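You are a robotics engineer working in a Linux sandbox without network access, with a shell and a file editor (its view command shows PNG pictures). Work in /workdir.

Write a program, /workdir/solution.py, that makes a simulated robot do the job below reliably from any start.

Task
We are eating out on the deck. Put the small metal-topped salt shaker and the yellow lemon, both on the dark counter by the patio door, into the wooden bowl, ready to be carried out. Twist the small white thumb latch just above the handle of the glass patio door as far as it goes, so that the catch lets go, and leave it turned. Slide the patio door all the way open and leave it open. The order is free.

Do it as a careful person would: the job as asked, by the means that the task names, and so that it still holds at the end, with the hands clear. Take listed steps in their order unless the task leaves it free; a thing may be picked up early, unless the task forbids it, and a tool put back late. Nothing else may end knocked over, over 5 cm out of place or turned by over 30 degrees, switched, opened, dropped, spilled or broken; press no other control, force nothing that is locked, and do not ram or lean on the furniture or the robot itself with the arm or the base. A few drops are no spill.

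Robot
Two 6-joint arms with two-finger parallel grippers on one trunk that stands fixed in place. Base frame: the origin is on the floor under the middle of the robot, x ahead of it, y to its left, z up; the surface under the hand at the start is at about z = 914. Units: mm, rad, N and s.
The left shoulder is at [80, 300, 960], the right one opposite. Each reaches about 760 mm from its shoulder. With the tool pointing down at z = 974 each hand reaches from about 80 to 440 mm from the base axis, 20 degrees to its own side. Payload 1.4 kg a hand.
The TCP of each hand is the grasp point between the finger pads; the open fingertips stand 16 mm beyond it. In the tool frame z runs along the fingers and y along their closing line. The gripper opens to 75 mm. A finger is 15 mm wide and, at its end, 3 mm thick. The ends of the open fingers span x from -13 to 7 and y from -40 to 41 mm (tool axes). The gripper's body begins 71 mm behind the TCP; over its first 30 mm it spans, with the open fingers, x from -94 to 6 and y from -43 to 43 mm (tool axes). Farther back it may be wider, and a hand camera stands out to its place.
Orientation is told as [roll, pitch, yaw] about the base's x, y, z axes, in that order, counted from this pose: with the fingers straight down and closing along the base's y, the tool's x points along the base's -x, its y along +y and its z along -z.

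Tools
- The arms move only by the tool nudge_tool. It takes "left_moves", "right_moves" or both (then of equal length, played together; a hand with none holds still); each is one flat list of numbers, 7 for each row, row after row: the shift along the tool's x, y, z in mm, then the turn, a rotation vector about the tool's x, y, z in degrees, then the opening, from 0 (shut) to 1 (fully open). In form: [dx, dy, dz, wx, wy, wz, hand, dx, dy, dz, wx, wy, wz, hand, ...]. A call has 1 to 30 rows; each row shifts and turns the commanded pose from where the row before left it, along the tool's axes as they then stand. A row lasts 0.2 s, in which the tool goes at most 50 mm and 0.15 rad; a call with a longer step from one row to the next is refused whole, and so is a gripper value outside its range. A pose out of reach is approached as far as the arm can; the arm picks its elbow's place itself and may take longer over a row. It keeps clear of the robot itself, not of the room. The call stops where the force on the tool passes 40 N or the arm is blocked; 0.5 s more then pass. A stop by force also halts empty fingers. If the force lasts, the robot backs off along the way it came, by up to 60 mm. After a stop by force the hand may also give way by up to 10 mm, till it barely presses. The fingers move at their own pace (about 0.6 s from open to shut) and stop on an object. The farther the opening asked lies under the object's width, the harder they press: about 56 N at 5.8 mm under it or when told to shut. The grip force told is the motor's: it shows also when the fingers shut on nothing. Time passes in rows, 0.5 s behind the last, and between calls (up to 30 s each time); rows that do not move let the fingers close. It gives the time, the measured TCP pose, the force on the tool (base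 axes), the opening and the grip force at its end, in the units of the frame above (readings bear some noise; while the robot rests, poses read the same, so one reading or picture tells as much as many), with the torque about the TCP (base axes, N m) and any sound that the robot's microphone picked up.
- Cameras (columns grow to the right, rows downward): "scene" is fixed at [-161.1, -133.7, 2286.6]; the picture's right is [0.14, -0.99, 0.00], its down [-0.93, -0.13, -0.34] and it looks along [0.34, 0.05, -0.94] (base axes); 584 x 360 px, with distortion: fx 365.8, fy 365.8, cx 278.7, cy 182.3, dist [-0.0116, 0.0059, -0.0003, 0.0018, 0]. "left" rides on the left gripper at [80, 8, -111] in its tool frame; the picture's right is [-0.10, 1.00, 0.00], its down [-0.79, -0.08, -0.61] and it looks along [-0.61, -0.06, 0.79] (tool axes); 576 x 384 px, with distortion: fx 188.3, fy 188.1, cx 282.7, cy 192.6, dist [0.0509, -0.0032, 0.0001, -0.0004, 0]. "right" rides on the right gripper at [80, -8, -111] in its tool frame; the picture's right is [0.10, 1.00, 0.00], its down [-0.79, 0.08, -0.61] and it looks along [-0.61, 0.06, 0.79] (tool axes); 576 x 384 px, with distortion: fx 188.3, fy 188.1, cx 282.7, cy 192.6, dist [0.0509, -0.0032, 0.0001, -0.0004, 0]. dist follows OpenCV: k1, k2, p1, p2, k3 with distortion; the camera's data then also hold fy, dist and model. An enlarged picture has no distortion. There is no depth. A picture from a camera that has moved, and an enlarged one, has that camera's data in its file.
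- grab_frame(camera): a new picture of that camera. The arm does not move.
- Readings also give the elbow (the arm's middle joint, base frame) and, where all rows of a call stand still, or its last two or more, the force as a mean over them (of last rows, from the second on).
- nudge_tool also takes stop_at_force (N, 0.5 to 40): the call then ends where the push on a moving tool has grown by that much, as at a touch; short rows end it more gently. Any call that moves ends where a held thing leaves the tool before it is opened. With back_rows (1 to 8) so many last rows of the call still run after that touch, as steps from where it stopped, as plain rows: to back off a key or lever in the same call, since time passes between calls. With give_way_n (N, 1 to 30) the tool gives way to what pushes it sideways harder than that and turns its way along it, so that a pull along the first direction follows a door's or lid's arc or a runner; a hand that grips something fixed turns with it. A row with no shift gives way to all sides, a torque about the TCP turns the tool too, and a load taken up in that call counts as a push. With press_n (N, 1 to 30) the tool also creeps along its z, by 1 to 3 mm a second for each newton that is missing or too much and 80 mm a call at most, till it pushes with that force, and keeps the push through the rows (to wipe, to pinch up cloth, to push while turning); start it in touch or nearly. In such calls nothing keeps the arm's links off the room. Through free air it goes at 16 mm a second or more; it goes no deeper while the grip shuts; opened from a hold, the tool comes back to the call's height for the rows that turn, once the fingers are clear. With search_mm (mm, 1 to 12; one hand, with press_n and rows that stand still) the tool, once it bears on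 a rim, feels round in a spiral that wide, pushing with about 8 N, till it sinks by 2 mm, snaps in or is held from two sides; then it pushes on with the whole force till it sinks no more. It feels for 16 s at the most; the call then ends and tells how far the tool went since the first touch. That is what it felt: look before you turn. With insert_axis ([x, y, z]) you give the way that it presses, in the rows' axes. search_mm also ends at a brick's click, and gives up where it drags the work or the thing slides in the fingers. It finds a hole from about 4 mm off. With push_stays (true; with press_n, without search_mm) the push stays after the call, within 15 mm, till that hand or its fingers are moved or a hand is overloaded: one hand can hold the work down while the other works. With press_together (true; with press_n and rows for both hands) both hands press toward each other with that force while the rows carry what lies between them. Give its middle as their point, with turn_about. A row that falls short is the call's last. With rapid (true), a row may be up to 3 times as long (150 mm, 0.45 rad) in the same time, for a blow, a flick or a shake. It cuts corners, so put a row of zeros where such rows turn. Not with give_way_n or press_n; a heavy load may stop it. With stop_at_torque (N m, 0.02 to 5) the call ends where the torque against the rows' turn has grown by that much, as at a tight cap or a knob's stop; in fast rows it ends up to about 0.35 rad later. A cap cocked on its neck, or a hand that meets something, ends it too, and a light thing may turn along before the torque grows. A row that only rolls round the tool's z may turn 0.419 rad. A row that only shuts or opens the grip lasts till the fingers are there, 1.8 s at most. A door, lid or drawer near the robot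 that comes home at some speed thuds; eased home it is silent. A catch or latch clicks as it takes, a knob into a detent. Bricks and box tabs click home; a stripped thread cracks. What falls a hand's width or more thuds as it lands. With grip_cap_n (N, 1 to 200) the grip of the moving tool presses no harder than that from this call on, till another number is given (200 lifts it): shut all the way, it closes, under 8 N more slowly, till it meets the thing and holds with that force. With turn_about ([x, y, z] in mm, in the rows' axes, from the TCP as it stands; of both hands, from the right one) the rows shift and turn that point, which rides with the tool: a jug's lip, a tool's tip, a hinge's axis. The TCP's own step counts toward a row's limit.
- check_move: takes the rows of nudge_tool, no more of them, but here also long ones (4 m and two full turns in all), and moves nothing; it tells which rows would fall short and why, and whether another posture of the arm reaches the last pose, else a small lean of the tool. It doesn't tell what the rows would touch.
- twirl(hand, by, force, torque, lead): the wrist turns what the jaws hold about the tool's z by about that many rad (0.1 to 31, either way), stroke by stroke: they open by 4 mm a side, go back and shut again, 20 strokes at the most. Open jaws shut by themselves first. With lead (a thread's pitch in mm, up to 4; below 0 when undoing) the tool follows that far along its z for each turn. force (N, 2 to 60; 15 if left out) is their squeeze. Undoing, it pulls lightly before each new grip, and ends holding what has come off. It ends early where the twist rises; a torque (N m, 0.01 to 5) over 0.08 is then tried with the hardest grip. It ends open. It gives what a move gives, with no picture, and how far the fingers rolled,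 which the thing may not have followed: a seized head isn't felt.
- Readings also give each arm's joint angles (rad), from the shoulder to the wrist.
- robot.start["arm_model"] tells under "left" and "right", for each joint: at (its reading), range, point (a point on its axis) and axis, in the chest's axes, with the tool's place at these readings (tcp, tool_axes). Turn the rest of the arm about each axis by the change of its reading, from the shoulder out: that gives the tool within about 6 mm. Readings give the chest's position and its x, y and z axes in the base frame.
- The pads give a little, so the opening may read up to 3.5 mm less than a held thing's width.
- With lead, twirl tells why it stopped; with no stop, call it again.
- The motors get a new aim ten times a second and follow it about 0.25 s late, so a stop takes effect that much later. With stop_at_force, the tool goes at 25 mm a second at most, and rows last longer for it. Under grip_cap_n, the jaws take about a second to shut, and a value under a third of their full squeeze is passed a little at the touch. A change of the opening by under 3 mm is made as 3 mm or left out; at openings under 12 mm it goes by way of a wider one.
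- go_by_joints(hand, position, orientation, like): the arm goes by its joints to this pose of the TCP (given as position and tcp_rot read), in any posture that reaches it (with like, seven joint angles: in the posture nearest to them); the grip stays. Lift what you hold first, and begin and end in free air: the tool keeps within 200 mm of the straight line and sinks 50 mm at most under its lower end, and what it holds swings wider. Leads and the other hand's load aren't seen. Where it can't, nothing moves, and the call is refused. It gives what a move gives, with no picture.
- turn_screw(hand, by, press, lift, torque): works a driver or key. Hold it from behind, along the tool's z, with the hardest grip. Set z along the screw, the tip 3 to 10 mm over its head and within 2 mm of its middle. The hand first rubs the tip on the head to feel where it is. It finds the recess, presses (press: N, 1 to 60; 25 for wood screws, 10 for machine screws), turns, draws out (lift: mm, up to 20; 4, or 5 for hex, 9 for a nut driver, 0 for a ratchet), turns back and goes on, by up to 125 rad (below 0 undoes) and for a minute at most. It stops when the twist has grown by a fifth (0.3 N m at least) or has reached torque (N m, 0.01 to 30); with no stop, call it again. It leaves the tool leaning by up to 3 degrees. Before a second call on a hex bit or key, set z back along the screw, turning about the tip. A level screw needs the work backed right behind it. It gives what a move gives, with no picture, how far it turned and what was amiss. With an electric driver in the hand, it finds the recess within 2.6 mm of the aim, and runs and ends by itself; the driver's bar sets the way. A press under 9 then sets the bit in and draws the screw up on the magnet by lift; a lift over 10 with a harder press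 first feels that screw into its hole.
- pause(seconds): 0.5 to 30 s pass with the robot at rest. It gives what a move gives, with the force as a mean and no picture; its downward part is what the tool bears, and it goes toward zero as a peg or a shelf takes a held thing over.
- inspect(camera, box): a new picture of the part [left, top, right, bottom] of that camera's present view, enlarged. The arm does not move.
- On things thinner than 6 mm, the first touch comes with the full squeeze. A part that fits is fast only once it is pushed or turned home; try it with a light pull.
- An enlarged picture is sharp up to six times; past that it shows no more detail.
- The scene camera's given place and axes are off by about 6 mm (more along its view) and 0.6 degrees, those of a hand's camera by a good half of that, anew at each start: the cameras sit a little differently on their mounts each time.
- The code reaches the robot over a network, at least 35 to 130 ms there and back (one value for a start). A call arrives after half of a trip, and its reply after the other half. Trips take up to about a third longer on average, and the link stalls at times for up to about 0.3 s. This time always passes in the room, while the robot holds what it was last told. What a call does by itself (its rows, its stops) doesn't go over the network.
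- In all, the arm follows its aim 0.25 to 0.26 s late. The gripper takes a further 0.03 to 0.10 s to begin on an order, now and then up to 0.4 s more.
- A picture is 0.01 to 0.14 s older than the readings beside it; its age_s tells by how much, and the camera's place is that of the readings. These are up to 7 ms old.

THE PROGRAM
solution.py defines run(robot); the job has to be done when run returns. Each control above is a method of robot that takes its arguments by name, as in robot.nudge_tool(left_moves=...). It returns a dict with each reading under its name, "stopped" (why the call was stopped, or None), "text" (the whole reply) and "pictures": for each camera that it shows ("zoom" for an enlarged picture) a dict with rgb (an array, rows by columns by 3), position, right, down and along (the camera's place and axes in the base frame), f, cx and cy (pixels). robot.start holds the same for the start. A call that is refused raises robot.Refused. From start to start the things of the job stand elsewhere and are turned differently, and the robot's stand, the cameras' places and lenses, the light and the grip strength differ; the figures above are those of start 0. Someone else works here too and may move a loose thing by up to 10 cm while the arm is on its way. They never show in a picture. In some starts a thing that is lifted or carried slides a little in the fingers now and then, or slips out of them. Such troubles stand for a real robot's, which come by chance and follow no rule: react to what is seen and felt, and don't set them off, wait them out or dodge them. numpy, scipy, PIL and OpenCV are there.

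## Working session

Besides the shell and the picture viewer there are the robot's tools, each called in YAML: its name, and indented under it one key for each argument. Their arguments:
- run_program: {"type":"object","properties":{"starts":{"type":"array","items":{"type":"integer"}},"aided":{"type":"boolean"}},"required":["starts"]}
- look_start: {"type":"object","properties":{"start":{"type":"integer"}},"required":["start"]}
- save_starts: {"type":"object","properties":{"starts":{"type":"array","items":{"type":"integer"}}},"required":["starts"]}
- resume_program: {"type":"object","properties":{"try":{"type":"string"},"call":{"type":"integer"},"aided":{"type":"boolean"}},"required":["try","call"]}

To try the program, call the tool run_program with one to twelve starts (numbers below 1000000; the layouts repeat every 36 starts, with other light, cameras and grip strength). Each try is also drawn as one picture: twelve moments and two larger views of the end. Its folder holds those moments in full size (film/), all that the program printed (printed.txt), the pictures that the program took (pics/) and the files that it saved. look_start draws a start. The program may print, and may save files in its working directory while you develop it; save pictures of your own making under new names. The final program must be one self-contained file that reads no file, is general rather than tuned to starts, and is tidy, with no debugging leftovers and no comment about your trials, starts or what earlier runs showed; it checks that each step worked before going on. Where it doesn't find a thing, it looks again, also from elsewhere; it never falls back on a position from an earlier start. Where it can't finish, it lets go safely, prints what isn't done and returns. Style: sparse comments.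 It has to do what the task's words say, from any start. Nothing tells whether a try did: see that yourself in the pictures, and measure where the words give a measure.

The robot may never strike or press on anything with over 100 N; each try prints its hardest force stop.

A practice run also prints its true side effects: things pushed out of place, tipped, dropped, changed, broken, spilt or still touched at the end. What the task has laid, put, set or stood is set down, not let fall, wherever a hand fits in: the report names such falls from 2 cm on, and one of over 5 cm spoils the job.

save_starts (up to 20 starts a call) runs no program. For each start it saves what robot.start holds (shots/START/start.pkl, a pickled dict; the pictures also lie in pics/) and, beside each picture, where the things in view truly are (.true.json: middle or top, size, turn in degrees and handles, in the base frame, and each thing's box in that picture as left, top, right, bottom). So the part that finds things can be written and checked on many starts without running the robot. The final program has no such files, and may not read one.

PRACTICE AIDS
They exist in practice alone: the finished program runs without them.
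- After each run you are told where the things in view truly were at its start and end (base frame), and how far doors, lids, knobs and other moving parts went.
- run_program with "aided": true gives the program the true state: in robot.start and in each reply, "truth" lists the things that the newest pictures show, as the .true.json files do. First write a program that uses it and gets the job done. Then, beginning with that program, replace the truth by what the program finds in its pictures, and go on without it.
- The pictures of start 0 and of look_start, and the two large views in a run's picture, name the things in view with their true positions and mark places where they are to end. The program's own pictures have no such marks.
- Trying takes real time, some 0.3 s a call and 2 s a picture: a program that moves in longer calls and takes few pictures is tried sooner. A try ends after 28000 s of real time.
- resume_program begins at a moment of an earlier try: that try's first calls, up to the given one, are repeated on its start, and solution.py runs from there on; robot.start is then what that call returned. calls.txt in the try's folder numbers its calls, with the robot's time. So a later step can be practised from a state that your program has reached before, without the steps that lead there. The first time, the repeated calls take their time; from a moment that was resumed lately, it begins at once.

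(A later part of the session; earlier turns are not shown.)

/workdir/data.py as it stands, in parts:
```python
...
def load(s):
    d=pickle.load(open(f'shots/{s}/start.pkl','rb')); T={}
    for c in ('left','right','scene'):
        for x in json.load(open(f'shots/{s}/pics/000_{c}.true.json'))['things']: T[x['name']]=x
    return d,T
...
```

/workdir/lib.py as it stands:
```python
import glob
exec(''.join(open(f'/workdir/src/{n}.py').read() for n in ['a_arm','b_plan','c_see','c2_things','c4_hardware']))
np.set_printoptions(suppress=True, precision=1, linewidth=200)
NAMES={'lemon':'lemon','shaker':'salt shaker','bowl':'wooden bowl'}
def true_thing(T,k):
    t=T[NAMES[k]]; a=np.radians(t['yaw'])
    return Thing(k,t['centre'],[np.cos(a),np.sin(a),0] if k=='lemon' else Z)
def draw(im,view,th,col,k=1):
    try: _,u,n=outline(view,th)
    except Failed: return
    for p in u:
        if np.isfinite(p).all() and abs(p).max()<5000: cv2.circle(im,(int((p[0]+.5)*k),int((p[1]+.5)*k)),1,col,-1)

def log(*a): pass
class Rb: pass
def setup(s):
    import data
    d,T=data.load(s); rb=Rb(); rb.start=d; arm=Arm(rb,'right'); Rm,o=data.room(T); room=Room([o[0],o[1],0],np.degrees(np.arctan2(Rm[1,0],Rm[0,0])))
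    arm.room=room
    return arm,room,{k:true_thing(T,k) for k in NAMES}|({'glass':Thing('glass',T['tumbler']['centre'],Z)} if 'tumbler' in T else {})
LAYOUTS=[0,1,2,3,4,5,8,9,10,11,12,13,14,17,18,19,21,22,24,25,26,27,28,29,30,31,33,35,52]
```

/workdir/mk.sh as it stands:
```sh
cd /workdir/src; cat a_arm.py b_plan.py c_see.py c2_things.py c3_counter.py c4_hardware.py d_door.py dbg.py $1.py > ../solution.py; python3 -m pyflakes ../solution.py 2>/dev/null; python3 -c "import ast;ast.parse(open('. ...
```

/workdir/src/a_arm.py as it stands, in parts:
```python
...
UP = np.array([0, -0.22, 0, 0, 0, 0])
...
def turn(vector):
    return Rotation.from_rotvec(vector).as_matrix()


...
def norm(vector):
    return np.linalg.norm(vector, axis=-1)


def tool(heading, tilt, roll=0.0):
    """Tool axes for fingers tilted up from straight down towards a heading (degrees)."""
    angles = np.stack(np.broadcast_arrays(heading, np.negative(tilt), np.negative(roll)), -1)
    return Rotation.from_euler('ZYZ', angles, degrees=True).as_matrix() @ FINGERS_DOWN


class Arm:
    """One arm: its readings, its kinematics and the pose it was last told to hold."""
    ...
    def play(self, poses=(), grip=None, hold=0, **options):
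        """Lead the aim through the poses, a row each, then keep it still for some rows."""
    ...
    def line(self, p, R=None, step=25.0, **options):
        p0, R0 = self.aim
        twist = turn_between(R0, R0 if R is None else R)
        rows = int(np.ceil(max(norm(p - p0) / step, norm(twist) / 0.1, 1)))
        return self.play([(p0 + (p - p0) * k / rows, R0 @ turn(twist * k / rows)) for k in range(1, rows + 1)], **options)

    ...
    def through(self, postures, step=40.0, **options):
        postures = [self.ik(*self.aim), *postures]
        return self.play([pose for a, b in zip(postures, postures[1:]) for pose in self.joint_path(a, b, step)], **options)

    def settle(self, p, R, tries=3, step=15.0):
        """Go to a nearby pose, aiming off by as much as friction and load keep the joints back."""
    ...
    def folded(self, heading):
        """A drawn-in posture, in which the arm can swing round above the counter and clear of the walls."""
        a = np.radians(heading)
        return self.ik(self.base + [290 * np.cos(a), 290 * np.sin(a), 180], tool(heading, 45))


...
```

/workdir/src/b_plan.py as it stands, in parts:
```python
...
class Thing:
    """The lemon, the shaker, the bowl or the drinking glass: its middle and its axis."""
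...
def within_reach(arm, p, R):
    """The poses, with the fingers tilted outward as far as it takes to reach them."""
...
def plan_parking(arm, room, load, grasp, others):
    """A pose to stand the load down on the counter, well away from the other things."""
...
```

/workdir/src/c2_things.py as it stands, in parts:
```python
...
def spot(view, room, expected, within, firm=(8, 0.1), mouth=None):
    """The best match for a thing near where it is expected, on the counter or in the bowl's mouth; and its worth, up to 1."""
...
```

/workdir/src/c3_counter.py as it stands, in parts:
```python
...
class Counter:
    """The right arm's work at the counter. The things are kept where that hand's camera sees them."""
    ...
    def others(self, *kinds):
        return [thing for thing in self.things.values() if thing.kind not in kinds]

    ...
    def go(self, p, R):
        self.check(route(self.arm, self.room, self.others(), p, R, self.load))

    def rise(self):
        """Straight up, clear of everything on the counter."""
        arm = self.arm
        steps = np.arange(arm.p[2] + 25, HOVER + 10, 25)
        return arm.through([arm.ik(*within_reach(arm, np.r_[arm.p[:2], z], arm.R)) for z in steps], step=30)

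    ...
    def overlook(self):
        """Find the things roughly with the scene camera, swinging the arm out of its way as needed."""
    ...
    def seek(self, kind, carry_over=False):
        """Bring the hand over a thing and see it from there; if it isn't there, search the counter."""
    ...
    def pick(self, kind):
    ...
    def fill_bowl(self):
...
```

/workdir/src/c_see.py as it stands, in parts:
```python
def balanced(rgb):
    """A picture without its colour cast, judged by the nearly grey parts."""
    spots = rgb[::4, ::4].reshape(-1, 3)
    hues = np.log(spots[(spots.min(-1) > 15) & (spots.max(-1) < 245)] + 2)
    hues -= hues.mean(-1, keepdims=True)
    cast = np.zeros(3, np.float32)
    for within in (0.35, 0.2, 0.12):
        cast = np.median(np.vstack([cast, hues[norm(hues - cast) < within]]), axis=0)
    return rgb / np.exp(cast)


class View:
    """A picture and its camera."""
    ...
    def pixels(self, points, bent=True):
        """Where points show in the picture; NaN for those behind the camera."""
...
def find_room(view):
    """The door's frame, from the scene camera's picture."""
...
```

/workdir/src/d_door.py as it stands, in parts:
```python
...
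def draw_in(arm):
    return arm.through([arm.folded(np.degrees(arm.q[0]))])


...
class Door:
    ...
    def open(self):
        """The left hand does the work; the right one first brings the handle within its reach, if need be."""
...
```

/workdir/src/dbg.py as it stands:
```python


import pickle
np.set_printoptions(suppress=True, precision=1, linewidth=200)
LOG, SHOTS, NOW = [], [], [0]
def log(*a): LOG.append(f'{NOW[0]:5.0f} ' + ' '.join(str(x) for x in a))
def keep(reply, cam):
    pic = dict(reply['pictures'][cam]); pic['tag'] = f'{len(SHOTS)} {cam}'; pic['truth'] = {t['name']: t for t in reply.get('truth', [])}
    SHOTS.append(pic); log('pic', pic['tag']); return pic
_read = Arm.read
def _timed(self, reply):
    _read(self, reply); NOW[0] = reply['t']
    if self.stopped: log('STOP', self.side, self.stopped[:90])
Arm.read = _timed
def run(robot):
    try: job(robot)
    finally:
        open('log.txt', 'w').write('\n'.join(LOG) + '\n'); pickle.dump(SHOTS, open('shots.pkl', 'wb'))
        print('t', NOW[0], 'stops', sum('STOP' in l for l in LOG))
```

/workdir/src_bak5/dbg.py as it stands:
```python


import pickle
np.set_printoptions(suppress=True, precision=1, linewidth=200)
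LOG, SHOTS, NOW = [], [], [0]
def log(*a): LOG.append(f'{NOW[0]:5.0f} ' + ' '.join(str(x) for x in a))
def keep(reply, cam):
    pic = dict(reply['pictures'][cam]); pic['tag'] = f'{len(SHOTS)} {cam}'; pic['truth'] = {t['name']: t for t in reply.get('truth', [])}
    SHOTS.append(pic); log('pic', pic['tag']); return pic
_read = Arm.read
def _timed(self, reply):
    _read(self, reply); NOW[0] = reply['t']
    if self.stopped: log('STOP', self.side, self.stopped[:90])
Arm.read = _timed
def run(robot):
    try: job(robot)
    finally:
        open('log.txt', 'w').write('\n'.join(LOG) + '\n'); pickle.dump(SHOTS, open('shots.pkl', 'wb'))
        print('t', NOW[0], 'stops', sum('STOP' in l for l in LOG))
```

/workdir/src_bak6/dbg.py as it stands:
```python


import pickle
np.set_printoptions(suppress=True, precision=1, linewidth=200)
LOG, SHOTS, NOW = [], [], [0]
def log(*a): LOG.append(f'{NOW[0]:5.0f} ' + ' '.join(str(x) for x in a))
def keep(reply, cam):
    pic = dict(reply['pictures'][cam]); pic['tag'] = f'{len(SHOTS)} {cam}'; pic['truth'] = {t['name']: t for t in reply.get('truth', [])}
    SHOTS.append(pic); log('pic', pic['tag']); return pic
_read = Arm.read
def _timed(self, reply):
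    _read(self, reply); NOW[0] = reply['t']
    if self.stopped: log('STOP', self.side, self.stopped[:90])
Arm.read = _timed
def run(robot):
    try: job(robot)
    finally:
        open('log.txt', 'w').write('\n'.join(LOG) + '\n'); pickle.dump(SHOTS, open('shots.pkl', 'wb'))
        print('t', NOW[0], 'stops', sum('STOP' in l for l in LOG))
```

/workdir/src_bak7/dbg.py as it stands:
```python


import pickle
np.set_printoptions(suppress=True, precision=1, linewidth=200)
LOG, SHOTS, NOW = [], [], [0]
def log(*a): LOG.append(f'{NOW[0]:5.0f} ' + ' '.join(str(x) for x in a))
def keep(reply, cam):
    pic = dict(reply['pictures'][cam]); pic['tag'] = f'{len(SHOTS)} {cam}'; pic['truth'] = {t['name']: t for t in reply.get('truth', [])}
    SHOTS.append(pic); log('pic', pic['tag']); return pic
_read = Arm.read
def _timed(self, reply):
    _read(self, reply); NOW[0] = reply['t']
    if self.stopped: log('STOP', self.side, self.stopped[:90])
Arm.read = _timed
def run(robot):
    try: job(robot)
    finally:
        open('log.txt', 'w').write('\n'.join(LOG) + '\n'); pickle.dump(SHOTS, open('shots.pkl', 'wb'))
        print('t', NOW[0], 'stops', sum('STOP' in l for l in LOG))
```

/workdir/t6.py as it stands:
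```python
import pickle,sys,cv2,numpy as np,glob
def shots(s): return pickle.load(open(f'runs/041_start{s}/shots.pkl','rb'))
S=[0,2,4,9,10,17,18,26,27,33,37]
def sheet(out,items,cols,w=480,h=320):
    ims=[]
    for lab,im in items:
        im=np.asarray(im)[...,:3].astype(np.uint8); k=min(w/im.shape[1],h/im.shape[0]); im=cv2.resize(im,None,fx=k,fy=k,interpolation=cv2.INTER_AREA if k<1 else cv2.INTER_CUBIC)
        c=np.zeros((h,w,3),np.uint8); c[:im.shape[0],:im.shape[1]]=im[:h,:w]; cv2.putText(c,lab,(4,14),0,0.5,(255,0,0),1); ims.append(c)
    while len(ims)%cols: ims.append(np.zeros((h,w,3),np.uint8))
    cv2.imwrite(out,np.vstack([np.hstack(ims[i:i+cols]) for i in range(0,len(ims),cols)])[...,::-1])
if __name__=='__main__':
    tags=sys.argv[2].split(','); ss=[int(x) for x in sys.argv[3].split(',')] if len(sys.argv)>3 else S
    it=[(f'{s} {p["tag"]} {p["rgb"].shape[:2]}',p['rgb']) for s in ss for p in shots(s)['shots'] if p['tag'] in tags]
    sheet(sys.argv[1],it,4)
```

```bash
cd /workdir; cat > src/x18.py <<'E'


def job(robot):
    left, right = Arm(robot, 'left'), Arm(robot, 'right')
    room, score = find_room(View(robot.start['pictures']['scene']))
    left.room = right.room = room
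    for arm in (left, right):
        arm.through([arm.q + 1.5 * UP, arm.folded(np.degrees(arm.q[0]))])
    c = Counter(robot, right, room)
    c.overlook(); c.seek('bowl', True); c.seek('shaker'); c.pick('shaker')
    p, R = plan_parking(right, room, c.load, c.grasp, c.others())
    c.go(p + 60 * Z, R)
    way = R[:, 2] * [1, 1, 0] / norm(R[:2, 2])
    p2, R2 = within_reach(right, p - 6 * Z, turn(-0.8 * R[:, 1]) @ R)
    right.settle(p2, R2)
    right.play(grip=75, hold=3)
    c.load = None; c.upset = True
    right.line(right.aim[0] - 70 * way + 15 * Z)
    c.rise()
    log('TOPPLED')
    try: c.fill_bowl()
    except Failed as e: print(e)
    draw_in(right)
E
sh mk.sh x18; python3 - <<'E'
from lib import *
R=tool(0,30); print(R[:,2], (turn(-0.8*R[:,1])@R)[:,2])
E
```

```text
[ 0.5  0.  -0.9] [ 1.   0.  -0.2]
```

run_program:
  starts: [144,145,146,168]

```text
start 144: the program ran to its end; ended at 128 s after 89 calls; force stops 0; side effects: patio door was not taken as far as it goes; picture: runs/051_start144/film.png
truly, at the start (base frame, mm): salt shaker middle [359.0, -577.0, 958.0], turned -38.0 degrees; wooden bowl middle [131.0, -691.0, 970.0], turned 84.0 degrees; lemon middle [406.0, -753.0, 942.0], turned -28.0 degrees; patio door latch middle [621.0, -102.0, 1132.0], turned to -0.0 degrees (shut 0.0, open 50.0); patio door middle [648.0, 297.0, 993.0], slid to 0.0 (shut 0.0, open 740.0); tumbler middle [300.0, -818.0, 960.0], turned -90.0 degrees; top counter drawer middle [203.0, -827.0, 802.0], slid to 0.0 (shut 0.0, open 400.0)
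truly, at the end (base frame, mm): salt shaker middle [108.0, -684.0, 948.0], turned -6.0 degrees; wooden bowl middle [129.0, -687.0, 970.0], turned 92.0 degrees; lemon middle [152.0, -675.0, 951.0], turned -64.0 degrees; patio door latch middle [621.0, -102.0, 1132.0], turned to -0.0 degrees (shut 0.0, open 50.0); patio door middle [648.0, 297.0, 993.0], slid to 0.0 (shut 0.0, open 740.0); tumbler middle [300.0, -818.0, 960.0], turned -90.0 degrees; top counter drawer middle [203.0, -827.0, 802.0], slid to 0.0 (shut 0.0, open 400.0)
truly, parts that move: patio door latch turns from 0 (shut) to 50 (open) degrees: -0 at the start, -0 to -0 on the way, -0 at the end; patio door slides from 0 (shut) to 740 (open) mm: 0 at the start, 0 to 0 on the way, 0 at the end; top counter drawer slides from 0 (shut) to 400 (open) mm: 0 at the start, 0 to 0 on the way, 0 at the end; fan wall switch turns from -6 (shut) to 6 (open) degrees: 6 at the start, 6 to 6 on the way, 6 at the end; counter light switch turns from -6 (shut) to 6 (open) degrees: 6 at the start, 6 to 6 on the way, 6 at the end; middle counter drawer slides from 0 (shut) to 400 (open) mm: 0 at the start, 0 to 0 on the way, 0 at the end
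t 128.0 stops 0

start 145: the program crashed; ended at 27 s after 16 calls; force stops 0; side effects: patio door was not taken as far as it goes; picture: runs/051_start145/film.png
truly, at the start (base frame, mm): salt shaker middle [353.0, -574.0, 958.0], turned 8.0 degrees; wooden bowl middle [189.0, -690.0, 970.0], turned 169.0 degrees; lemon middle [394.0, -708.0, 942.0], turned 116.0 degrees; patio door latch middle [671.0, -102.0, 1132.0], turned to -0.0 degrees (shut 0.0, open 50.0); patio door middle [698.0, 297.0, 993.0], slid to 0.0 (shut 0.0, open 740.0); tumbler middle [310.0, -850.0, 960.0], turned -90.0 degrees; top counter drawer middle [253.0, -827.0, 802.0], slid to 0.0 (shut 0.0, open 400.0)
truly, at the end (base frame, mm): salt shaker middle [346.0, -562.0, 958.0], turned 4.0 degrees; wooden bowl middle [189.0, -690.0, 970.0], turned 169.0 degrees; lemon middle [394.0, -708.0, 942.0], turned 116.0 degrees; patio door latch middle [671.0, -102.0, 1132.0], turned to -0.0 degrees (shut 0.0, open 50.0); patio door middle [698.0, 297.0, 993.0], slid to 0.0 (shut 0.0, open 740.0); tumbler middle [310.0, -850.0, 960.0], turned -90.0 degrees; fan wall switch middle [633.0, -796.0, 1092.0], turned to 6.0 degrees (shut -6.0, open 6.0); top counter drawer middle [253.0, -827.0, 802.0], slid to 0.0 (shut 0.0, open 400.0); counter light switch middle [633.0, -843.0, 1092.0], turned to 6.0 degrees (shut -6.0, open 6.0)
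truly, parts that move: patio door latch turns from 0 (shut) to 50 (open) degrees: -0 at the start, -0 to -0 on the way, -0 at the end; patio door slides from 0 (shut) to 740 (open) mm: 0 at the start, 0 to 0 on the way, 0 at the end; top counter drawer slides from 0 (shut) to 400 (open) mm: 0 at the start, 0 to 0 on the way, 0 at the end; fan wall switch turns from -6 (shut) to 6 (open) degrees: 6 at the start, 6 to 6 on the way, 6 at the end; counter light switch turns from -6 (shut) to 6 (open) degrees: 6 at the start, 6 to 6 on the way, 6 at the end
t 26.8 stops 1
Traceback (most recent call last):
  File "solution.py", line 1142, in run
    try: job(robot)
         ~~~^^^^^^^
  File "solution.py", line 1155, in job
    c.overlook(); c.seek('bowl', True); c.seek('shaker'); c.pick('shaker')
                                                          ~~~~~~^^^^^^^^^^
  File "solution.py", line 759, in pick
    self.check(self.rise())
    ~~~~~~~~~~^^^^^^^^^^^^^
  File "solution.py", line 618, in check
    raise Failed(f'the {kind} slipped from the fingers')
<run_path>.Failed: the shaker slipped from the fingers

start 146: the program ran to its end; ended at 172 s after 119 calls; force stops 0; side effects: patio door was not taken as far as it goes; picture: runs/051_start146/film.png
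truly, at the start (base frame, mm): salt shaker middle [431.0, -607.0, 958.0], turned -53.0 degrees; wooden bowl middle [187.0, -656.0, 970.0], turned 88.0 degrees; lemon middle [476.0, -781.0, 942.0], turned 85.0 degrees; patio door latch middle [721.0, -152.0, 1132.0], turned to -0.0 degrees (shut 0.0, open 50.0); patio door middle [748.0, 247.0, 993.0], slid to 0.0 (shut 0.0, open 740.0)
truly, at the end (base frame, mm): salt shaker middle [207.0, -668.0, 969.0], turned -53.0 degrees; wooden bowl middle [192.0, -658.0, 970.0], turned 86.0 degrees; lemon middle [174.0, -643.0, 951.0], turned 69.0 degrees; patio door latch middle [721.0, -152.0, 1132.0], turned to -0.0 degrees (shut 0.0, open 50.0); patio door middle [748.0, 247.0, 993.0], slid to 0.0 (shut 0.0, open 740.0)
truly, parts that move: patio door latch turns from 0 (shut) to 50 (open) degrees: -0 at the start, -0 to -0 on the way, -0 at the end; patio door slides from 0 (shut) to 740 (open) mm: 0 at the start, 0 to 0 on the way, 0 at the end; top counter drawer slides from 0 (shut) to 400 (open) mm: 0 at the start, 0 to 0 on the way, 0 at the end; fan wall switch turns from -6 (shut) to 6 (open) degrees: 6 at the start, 6 to 6 on the way, 6 at the end; counter light switch turns from -6 (shut) to 6 (open) degrees: 6 at the start, 6 to 6 on the way, 6 at the end; middle counter drawer slides from 0 (shut) to 400 (open) mm: 0 at the start, 0 to 0 on the way, 0 at the end
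Trying again: the shaker is not where it was.
Trying again: the shaker is not where it was.
t 171.5 stops 0

start 168: the program ran to its end; ended at 129 s after 88 calls; force stops 0; side effects: patio door was not taken as far as it goes; picture: runs/051_start168/film.png
truly, at the start (base frame, mm): salt shaker middle [443.0, -581.0, 958.0], turned 180.0 degrees; wooden bowl middle [248.0, -665.0, 970.0], turned -92.0 degrees; lemon middle [454.0, -730.0, 942.0], turned -18.0 degrees; patio door latch middle [671.0, -102.0, 1132.0], turned to -0.0 degrees (shut 0.0, open 50.0); patio door middle [698.0, 297.0, 993.0], slid to 0.0 (shut 0.0, open 740.0); top counter drawer middle [253.0, -827.0, 802.0], slid to 0.0 (shut 0.0, open 400.0); tumbler middle [308.0, -850.0, 960.0], turned -90.0 degrees
truly, at the end (base frame, mm): salt shaker middle [241.0, -693.0, 966.0], turned 100.0 degrees; wooden bowl middle [250.0, -672.0, 970.0], turned -95.0 degrees; lemon middle [255.0, -646.0, 951.0], turned -19.0 degrees; patio door latch middle [671.0, -102.0, 1132.0], turned to -0.0 degrees (shut 0.0, open 50.0); patio door middle [698.0, 297.0, 993.0], slid to 0.0 (shut 0.0, open 740.0); tumbler middle [308.0, -850.0, 960.0], turned -90.0 degrees; top counter drawer middle [253.0, -827.0, 802.0], slid to 0.0 (shut 0.0, open 400.0)
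truly, parts that move: patio door latch turns from 0 (shut) to 50 (open) degrees: -0 at the start, -0 to -0 on the way, -0 at the end; patio door slides from 0 (shut) to 740 (open) mm: 0 at the start, 0 to 0 on the way, 0 at the end; top counter drawer slides from 0 (shut) to 400 (open) mm: 0 at the start, 0 to 0 on the way, 0 at the end; fan wall switch turns from -6 (shut) to 6 (open) degrees: 6 at the start, 6 to 6 on the way, 6 at the end; counter light switch turns from -6 (shut) to 6 (open) degrees: 6 at the start, 6 to 6 on the way, 6 at the end; middle counter drawer slides from 0 (shut) to 400 (open) mm: 0 at the start, 0 to 0 on the way, 0 at the end
t 128.6 stops 0
```

```bash
cd /workdir; for s in 144 146 168; do echo == $s; sed -n '/TOPPLED/,$p' runs/051_start$s/log.txt | grep -v "settle\|pic \|also" | sed 's/array//g; s/np.float64//g; s/np.float32//g' | cut -c1-330; done; echo; cut -c1-200 runs/051_start145/log.txt | tail -12
```

```text
== 144
   38 TOPPLED
   40 overlook 10 [('bowl', ([ 136., -690.,  970.]), ([0., 0., 1.]), (0.99)), ('lemon', ([ 413., -753.,  943.]), ([-0.8,  0.5,  0. ]), (0.98)), ('shaker', ([ 336., -521.,  934.]), ([-0.7,  0.7,  0. ]), (0.86)), ('glass', ([ 305., -818.,  960.]), ([0., 0., 1.]), (0.31))]
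   44 glance bowl [ 128.7 -682.4  976.1] [0. 0. 1.] 0.99 [-7.3  7.9  6.5]
   48 top [ 6.7  2.6 -0.3] 0.98
   48 in bowl lemon 0
   48 in bowl shaker 0
   52 glance lemon [ 396.5 -744.4  949.6] [-0.8  0.5  0. ] 0.99 [ 6.8 -9.6  0.6]
   52 plan lemon [ 391.9 -738.7  953.1] 2.2
   54 sight lemon [ 401.4 -748.   950.6] [-0.8  0.5  0. ] 0.98 [ 4.9 -3.6  1. ]
   54 plan lemon [ 395.2 -740.5  955.8] 2.3
   57 sight lemon [ 402.5 -749.2  949.7] [-0.8  0.5  0. ] 0.99 [ 2.7 -3.1 -2.7]
   63 gripped 48.5 [-2.4  0.5  9.5] [-1.   2.2  1.4]
   68 glance bowl [ 128.1 -682.4  975.7] [0. 0. 1.] 0.84 [-4.5  2.7 -2.6]
   70 sight bowl [ 130.  -684.6  977.3] [0. 0. 1.] 0.92 [ 1.9 -2.2  1.6]
   77 down [-1.   3.1 10. ] [-2.2 -0.9 14. ] 45.9
   86 top [ 5.   4.7 -1. ] 0.97
   86 in bowl lemon 5161
   86    lies [ 19.1   8.  -19. ] [-0.1  1.   0. ]
   86 in bowl shaker 20
   90 glance shaker [ 333.  -528.3  921.8] [-0.8  0.7  0. ] 0.81 [ -1.2 -10.7 -20.1]
   90 plan shaker [ 328.  -524.1  926.5] 1.0
   92 sight shaker [ 334.8 -528.3  928. ] [-0.8  0.7  0. ] 0.74 [ 1.7 -0.1  6.2]
   92 plan shaker [ 330.  -524.3  932.5] 1.0
   95 sight shaker [ 335.4 -529.3  929.8] [-0.8  0.7  0. ] 0.66 [ 0.5 -0.8  2. ]
  100 gripped 39.2 [-1.3  0.9  7.3] [-1.5  0.8  0.7]
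  104 glance bowl [ 129.4 -682.1  976.3] [0. 0. 1.] 0.86 [-3.1  3.6 11. ]
  107 sight bowl [ 130.3 -687.2  979.2] [0. 0. 1.] 0.79 [ 1.  -5.2  2.9]
  113 down [ 2.1 -1.5 -5.3] [ 1.4 -3.8  2. ] 38.9
  114 down [  2.   -1.5 -10.6] [ 1.2 -2.3  1.1] 38.9
  115 down [  4.8  -2.5 -14.8] [ 2.2 -4.5  2.1] 38.9
  115 down [  4.4  -3.5 -17.8] [ 2.5 -4.3  4.4] 38.9
  125 top [ 2.7 11.5 -2.9] 0.96
  125 in bowl lemon 5384
  125    lies [ 20.6  11.7 -19. ] [-0.4  0.9  0. ]
  125 in bowl shaker 4626
  125    lies [-20.8  -2.   -3.5] [0. 0. 1.]
== 146
   37 TOPPLED
   40 overlook 10 [('bowl', ([ 189., -654.,  970.]), ([0., 0., 1.]), (1.0)), ('lemon', ([ 479., -777.,  943.]), ([0.2, 1. , 0. ]), (1.0)), ('shaker', ([ 404., -581.,  958.]), ([0., 0., 1.]), (0.92)), ('glass', ([ 371., -900.,  960.]), ([0., 0., 1.]), (0.23))]
   44 glance bowl [ 184.  -661.7  977.8] [0. 0. 1.] 0.98 [-4.7 -7.6  8.2]
   48 top [-7.4  1.5 -5.8] 0.98
   48 in bowl lemon 0
   48 in bowl shaker 13
   51 glance lemon [ 476.6 -786.1  949.1] [0.2 1.  0. ] 1.00 [ 19.1 -12.3  -1.7]
   51 plan lemon [ 476.3 -778.1  950.3] 3.7
   55 sight lemon [ 474.9 -784.1  950.9] [0.2 1.  0. ] 0.99 [-1.7  2.   1.8]
   55 plan lemon [ 474.8 -777.9  951.4] 3.6
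   59 sight lemon [ 473.5 -786.7  950.7] [0.2 1.  0. ] 0.97 [-1.6 -0.9  0.6]
   64 gripped 53.2 [-5.7 -0.1  4.4] [0.8 0.1 2.6]
   69 glance bowl [ 183.2 -661.8  976.7] [0. 0. 1.] 0.83 [ 2.4  0.2 -1.1]
   73 sight bowl [ 183.7 -662.5  974.3] [0. 0. 1.] 0.84 [ 0.5 -0.7 -2.4]
   80 down [ 0.   1.3 -4. ] [ 2.1 -3.4  3.1] 52.8
   80 down [-0.5  1.5 -4.4] [ 1.3 -1.3  4.4] 52.8
   88 top [-8.   2.  -2.4] 0.98
   88 in bowl lemon 4264
   88    lies [-16.5  16.9 -19.1] [0.3 1.  0. ]
   88 in bowl shaker 34
   92 glance shaker [ 402.2 -589.4  933.2] [0. 0. 1.] 0.79 [  6.   -0.1 -29.8]
   92 plan shaker [ 399.5 -587.1  942.4] 0.0
   93 sight shaker [ 401.5 -584.   929.6] [0. 0. 1.] 0.59 [-0.6  5.4 -3.7]
   93 plan shaker [ 398.8 -581.8  938.7] 0.0
   96 sight shaker [ 422.1 -598.4  913.9] [0. 0. 1.] 0.51 [ 20.5 -14.3 -15.6]
   96 TROUBLE the shaker is not where it was
  103 overlook 10 [('bowl', ([ 189., -654.,  970.]), ([0., 0., 1.]), (1.0)), ('shaker', ([ 404., -581.,  958.]), ([0., 0., 1.]), (0.92)), ('glass', ([ 371., -900.,  960.]), ([0., 0., 1.]), (0.21))]
  106 glance bowl [ 182.9 -661.3  977.9] [0. 0. 1.] 0.98 [-6.  -7.4  8.3]
  110 top [-7.6  1.2 -6. ] 1.00
  110 in bowl lemon 4035
  110    lies [-16.8  16.4 -19. ] [0.3 1.  0. ]
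  110 in bowl shaker 4
  114 glance shaker [ 400.8 -588.3  934.6] [0. 0. 1.] 0.78 [  3.2  -0.  -31.8]
  114 plan shaker [ 399.7 -584.9  943.8] 0.1
  116 sight shaker [ 380.9 -596.3  930.8] [0. 0. 1.] 0.28 [-19.8  -8.   -3.9]
  116 TROUBLE the shaker is not where it was
  122 overlook 10 [('bowl', ([ 189., -654.,  970.]), ([0., 0., 1.]), (0.99)), ('shaker', ([ 404., -581.,  958.]), ([0., 0., 1.]), (0.91)), ('glass', ([ 374., -897.,  960.]), ([0., 0., 1.]), (0.22))]
  126 glance bowl [ 183.  -661.5  977.8] [0. 0. 1.] 0.98 [-5.9 -7.7  8.2]
  130 top [-7.3  1.5 -5.8] 1.01
  130 in bowl lemon 4192
  130    lies [-16.1  17.2 -19.1] [0.2 1.  0. ]
  130 in bowl shaker 20
  134 glance shaker [ 402.  -589.2  933.6] [0. 0. 1.] 0.80 [  4.4  -0.7 -32.7]
  134 plan shaker [ 398.2 -588.6  943.3] 0.2
  136 sight shaker [ 395.2 -592.6  932.5] [0. 0. 1.] 0.37 [-6.8 -3.5 -1.1]
  136 plan shaker [ 391.7 -592.   941.9] 0.2
  139 sight shaker [ 390.6 -591.   930.9] [0. 0. 1.] 0.33 [-4.8  1.7 -1.4]
  145 gripped 37.2 [-2.   0.8  8.9] [ 2.3 -4.1  1.1]
  149 glance bowl [ 182.5 -661.6  976.4] [0. 0. 1.] 0.87 [10.8  1.8 34.2]
  153 sight bowl [ 188.  -660.6  974.7] [0. 0. 1.] 0.86 [ 5.5  1.  -1.7]
  160 down [-4.1 -1.7 -1.4] [-1.6 -3.3 13.9] 36.8
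  168 top [-6.1 -1.7 -3.3] 0.96
  168 in bowl lemon 3489
  168    lies [-18.6  13.6 -19. ] [0.2 1.  0. ]
  168 in bowl shaker 3861
  168    lies [22.4 -8.1 -3.5] [0. 0. 1.]
== 168
   38 TOPPLED
   41 overlook 10 [('bowl', ([ 256., -656.,  970.]), ([0., 0., 1.]), (1.0)), ('lemon', ([ 465., -723.,  943.]), ([ 0.9, -0.4,  0. ]), (0.97)), ('shaker', ([ 410., -509.,  934.]), ([-0.8,  0.6,  0. ]), (0.85)), ('glass', ([ 317., -836.,  960.]), ([0., 0., 1.]), (0.18))]
   45 glance bowl [ 246.1 -670.5  971.7] [0. 0. 1.] 0.99 [-10.  -14.4   2.1]
   48 top [-1.6  4.2 -4.2] 0.98
   48 in bowl lemon 0
   48 in bowl shaker 2
   52 glance lemon [ 454.5 -736.6  944.4] [-0.9  0.3  0. ] 0.98 [ 9.8 -6.  -0.3]
   52 plan lemon [ 449.8 -731.   947.9] 25.4
   54 sight lemon [ 456.9 -736.2  945.9] [-0.9  0.3  0. ] 0.96 [2.4 0.4 1.4]
   54 plan lemon [ 453.  -729.7  948.9] 9.4
   57 sight lemon [ 455.7 -739.1  943.4] [-0.9  0.3  0. ] 0.93 [-1.1 -2.9 -2.6]
   62 gripped 59.0 [-6.1 -1.7  3.9] [ 8.1 -5.5  2.8]
   69 glance bowl [ 245.7 -671.7  970.7] [0. 0. 1.] 0.85 [-0.6 -0.1 -0.5]
   72 sight bowl [ 251.2 -668.9  968.5] [0. 0. 1.] 0.74 [ 5.4  2.8 -2.2]
   80 down [ 0.3  0.1 -5. ] [-0.7  1.3 -1.1] 59.0
   80 down [-0.8  0.8 -5.8] [ 0.7 -1.4  4.1] 59.0
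   89 top [-4.3 -3.1 -1.3] 0.96
   89 in bowl lemon 4344
   89    lies [  5.5   9.2 -19.1] [ 1.  -0.2  0. ]
   89 in bowl shaker 119
   93 glance shaker [ 414.7 -531.1  917. ] [-0.8  0.6  0. ] 0.84 [ 24.7 -10.7 -16.2]
   93 plan shaker [ 409.2 -527.5  921.8] 1.0
   95 sight shaker [ 412.  -527.1  922.8] [-0.8  0.6  0. ] 0.77 [-2.6  4.   5.8]
   95 plan shaker [ 407.  -523.9  927.1] 1.0
   98 sight shaker [ 413.4 -527.5  924.9] [-0.8  0.6  0. ] 0.63 [ 0.9 -0.2  2.6]
  104 gripped 40.0 [-2.   1.4  9.2] [ 1.2 -0.8  1.2]
  108 glance bowl [ 247.8 -676.7  971. ] [0. 0. 1.] 0.86 [ -1.9 -11.5  10.6]
  111 sight bowl [ 245.5 -673.9  967.7] [0. 0. 1.] 0.81 [-2.4  2.9 -3.3]
  118 down [ 0.7 -1.8  1.9] [-4.   8.2 -1.1] 39.8
  126 top [ 1.1  1.3 -0.3] 0.96
  126 in bowl lemon 4820
  126    lies [  9.6  24.3 -19. ] [ 1.  -0.2  0. ]
  126 in bowl shaker 1734
  126    lies [-11.7 -24.5  -3.5] [0. 0. 1.]

   15    also lemon [ 400.2 -730.2  941.2] 1.00 [ 27.  -24.1   0.1]
   15 plan shaker [ 342.7 -584.6  965.5] 0.0
   17 pic 3 right
   17 sight shaker [ 345.1 -581.5  956.3] [0. 0. 1.] 0.62 [ 0.1  5.5 -0.3]
   17 plan shaker [ 342.9 -579.2  965.1] 0.0
   18   settle [-2.1 -1.4 -0.6] [ 4.  5. -0.  2. -1.  1.] [ 5. -5. 10. -4. -2.  2.]
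   19   settle [-0.6  0.2 -3.1] [ 4. -0.  5. -1. -1.  2.] [ 1.  7.  3. -7. -2.  0.]
   19 pic 4 right
   19 sight shaker [ 345.5 -578.8  958.4] [0. 0. 1.] 0.63 [0.3 2.9 2.3]
   21   settle [-1.2  0.  -1.6] [ 3.  3.  4. -4. -2.  1.] [ 0.  4.  1. -2. -3.  0.]
   25 gripped 37.6 [ 2.8 -0.5 10. ] [-3.9  1.5 -0.1]
   27 STOP right stopped in row 5 (right hand): the held thing left the tool; the commanded pose is now the
```

View /workdir/runs/051_start146/film.png

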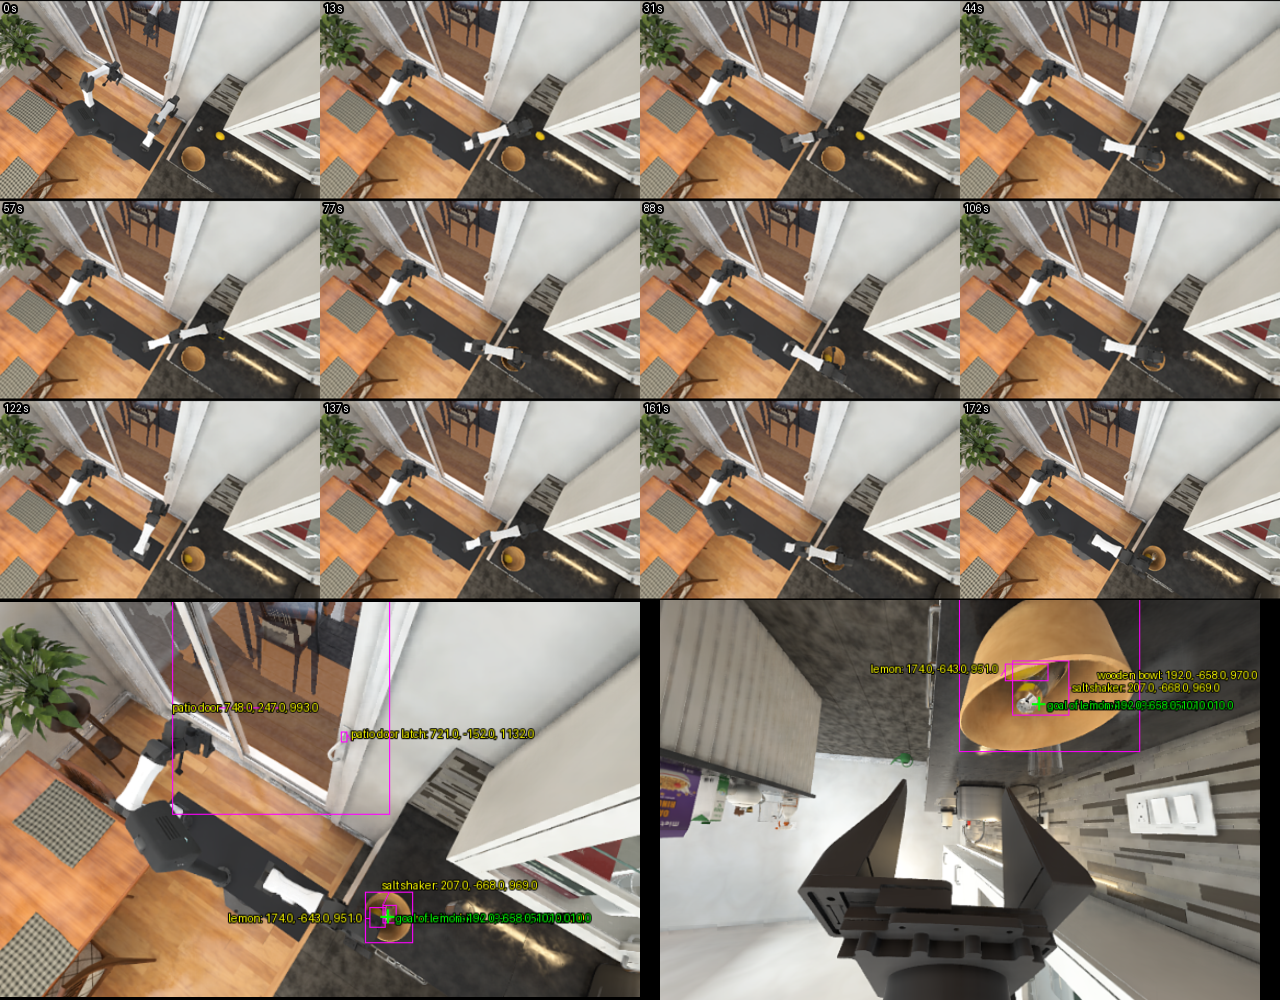

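```bash
cd /workdir; grep -n "pic \|glance shaker" runs/051_start146/log.txt | sed -n 1,40p | tr '\n' ';' | cut -c1-1200; cat shm.py; sed -n 1,30p t27.py
```

```text
1:    7 pic 0 zoom;3:   11 pic 1 right;7:   13 pic 2 right;8:   13 glance shaker [ 430.8 -613.7  963.6] [0. 0. 1.] 0.80 [ 2.  -1.  -2.4];12:   14 pic 3 right;18:   17 pic 4 right;27:   40 pic 5 zoom;29:   44 pic 6 right;33:   48 pic 7 right;37:   51 pic 8 right;42:   55 pic 9 right;49:   59 pic 10 right;55:   69 pic 11 right;60:   73 pic 12 right;68:   88 pic 13 right;73:   92 pic 14 right;74:   92 glance shaker [ 402.2 -589.4  933.2] [0. 0. 1.] 0.79 [  6.   -0.1 -29.8];77:   93 pic 15 right;83:   96 pic 16 right;86:  103 pic 17 zoom;88:  106 pic 18 right;91:  110 pic 19 right;96:  114 pic 20 right;97:  114 glance shaker [ 400.8 -588.3  934.6] [0. 0. 1.] 0.78 [  3.2  -0.  -31.8];100:  116 pic 21 right;103:  122 pic 22 zoom;105:  126 pic 23 right;108:  130 pic 24 right;113:  134 pic 25 right;114:  134 glance shaker [ 402.  -589.2  933.6] [0. 0. 1.] 0.80 [  4.4  -0.7 -32.7];117:  136 pic 26 right;123:  139 pic 27 right;128:  149 pic 28 right;131:  153 pic 29 right;139:  168 pic 30 right;
import sys,pickle
from t6 import sheet
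it=[]
for a in sys.argv[1:]:
    r,idx=a.split(':'); d=pickle.load(open(f'runs/{r[:3]}_start{r[4:]}/shots.pkl','rb'))
    it+=[(r+' '+d[i]['tag'],d[i]['rgb']) for i in eval(f'[{idx}]')]
sheet('v/a.png',it,3,480,320)
import re,pickle,glob,sys,data,os
from lib import *
def arr(s): return np.array(s.split(),float)
if sys.argv[1]=='0':
  o=[]
  for s in sorted(int(x) for x in os.listdir('shots')):
    try: d,T=data.load(s); Rm,org=data.room(T)
    except Exception as e: continue
    r,sc=find_room(View(d['pictures']['scene']))
    o.append(f'{s}:{norm((r.origin-org)[:2]):.0f}/{sc:.2f}')
  print(' '.join(o))
else:
  for f in sorted(glob.glob('runs/04[67]_start*/log.txt')):
    S=pickle.load(open(f.replace('log.txt','shots.pkl'),'rb')); L=open(f).read()
    m=re.search(r'room \[([^\]]*)\] (\S+)',L); room=Room(arr(m[1]),float(m[2]))
    l=[x for x in L.split('\n') if 'overlook' in x][0]; idx=int(re.search(r'pic (\d+) zoom',L)[1])
    old={k:(np.array(eval(p)),float(s)) for k,p,s in re.findall(r"\('(\w+)', array\((\[[^\]]*\])\), array\(\[[^\]]*\]\), np.float\d+\(([\d.]+)\)",l)}
    v=View(S[idx]); G=[Thing(k,room.at([-330,-580,COUNTER]),a) for k,a in[('bowl',Z),('lemon',X),('shaker',Z)]]
    for g in G: g.middle[2]+=g.height()
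    F=[spot(v,room,g,500) for g in G]; F.append(find_glass(v,room,[t for t,_ in F]))
    print(f[5:-8],[f'{t.kind} {old[t.kind][1]}>{s:.2f} {norm(t.middle-old[t.kind][0]):.0f}' for t,s in F])
```

```bash
cd /workdir; cat > t32.py <<'E'
from lib import *
import pickle,time
from t6 import sheet
it=[]
for run,s,idx,m in [('051_start146',2,2,[430,-613,963]),('051_start146',2,14,[396,-589,963]),('051_start146',2,20,[397,-588,963]),('051_start144',0,2,[351,-575,959]),('051_start144',0,14,[334,-518,962]),('051_start168',24,14,[390,-520,957]),('051_start168',24,2,[440,-585,957])]:
    S=pickle.load(open(f'runs/{run}/shots.pkl','rb')); arm,room,_=setup(s); v=View(S[idx])
    im=np.uint8(np.clip(v.rgb,0,255)).copy(); t0=time.time()
    a,sa=spot(v,room,Thing('shaker',m,Z),220,firm=(0.05,0.1)); b,sb=spot(v,room,Thing('shaker',np.array(m)-24*Z,X),220,firm=(0.05,0.1))
    print(run,idx,'up',a.middle-m,round(sa,2),'lying',b.middle-m+24*Z,b.axis,round(sb,2),round(time.time()-t0,1))
    k=3; im=cv2.resize(im,None,fx=k,fy=k,interpolation=cv2.INTER_CUBIC); draw(im,v,a,(255,0,0),k); draw(im,v,b,(0,255,0),k)
    c=(v.pixels(a.middle)*k).astype(int); x,y=np.clip(c[0]-180,0,im.shape[1]-360),np.clip(c[1]-150,0,im.shape[0]-300)
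    it.append((run+' '+str(idx),im[y:y+300,x:x+360]))
sheet('v/a.png',it,4,360,300)
E
python3 t32.py
```

```text
051_start146 2 up [ 0.85 -0.68  0.55] 0.8 lying [ 2.42 -1.07 24.9 ] [-0.82  0.57  0.  ] 0.83 0.4
051_start146 14 up [  6.16  -0.39 -29.76] 0.79 lying [ 7.23 -0.29 -9.61] [-0.75  0.67  0.  ] 0.84 0.4
051_start146 20 up [  3.78  -0.32 -28.39] 0.78 lying [  6.27  -1.3  -10.11] [-0.74  0.67  0.  ] 0.86 0.4
051_start144 2 up [-0.42  0.2   0.8 ] 0.73 lying [ 8.8  -7.25 14.38] [-0.78  0.62  0.  ] 0.83 0.4
051_start144 14 up [ -6.16  -6.91 -29.4 ] 0.78 lying [ -0.87 -10.42 -16.46] [-0.75  0.66  0.  ] 0.81 0.3
051_start168 14 up [ 22.78 -10.71 -34.96] 0.79 lying [ 25.01 -11.26 -16.33] [-0.82  0.57  0.  ] 0.85 0.3
051_start168 2 up [ 3.48 -2.57 -0.93] 0.73 lying [ 7.91 -5.25 19.79] [-0.86  0.51  0.  ] 0.79 0.4
```

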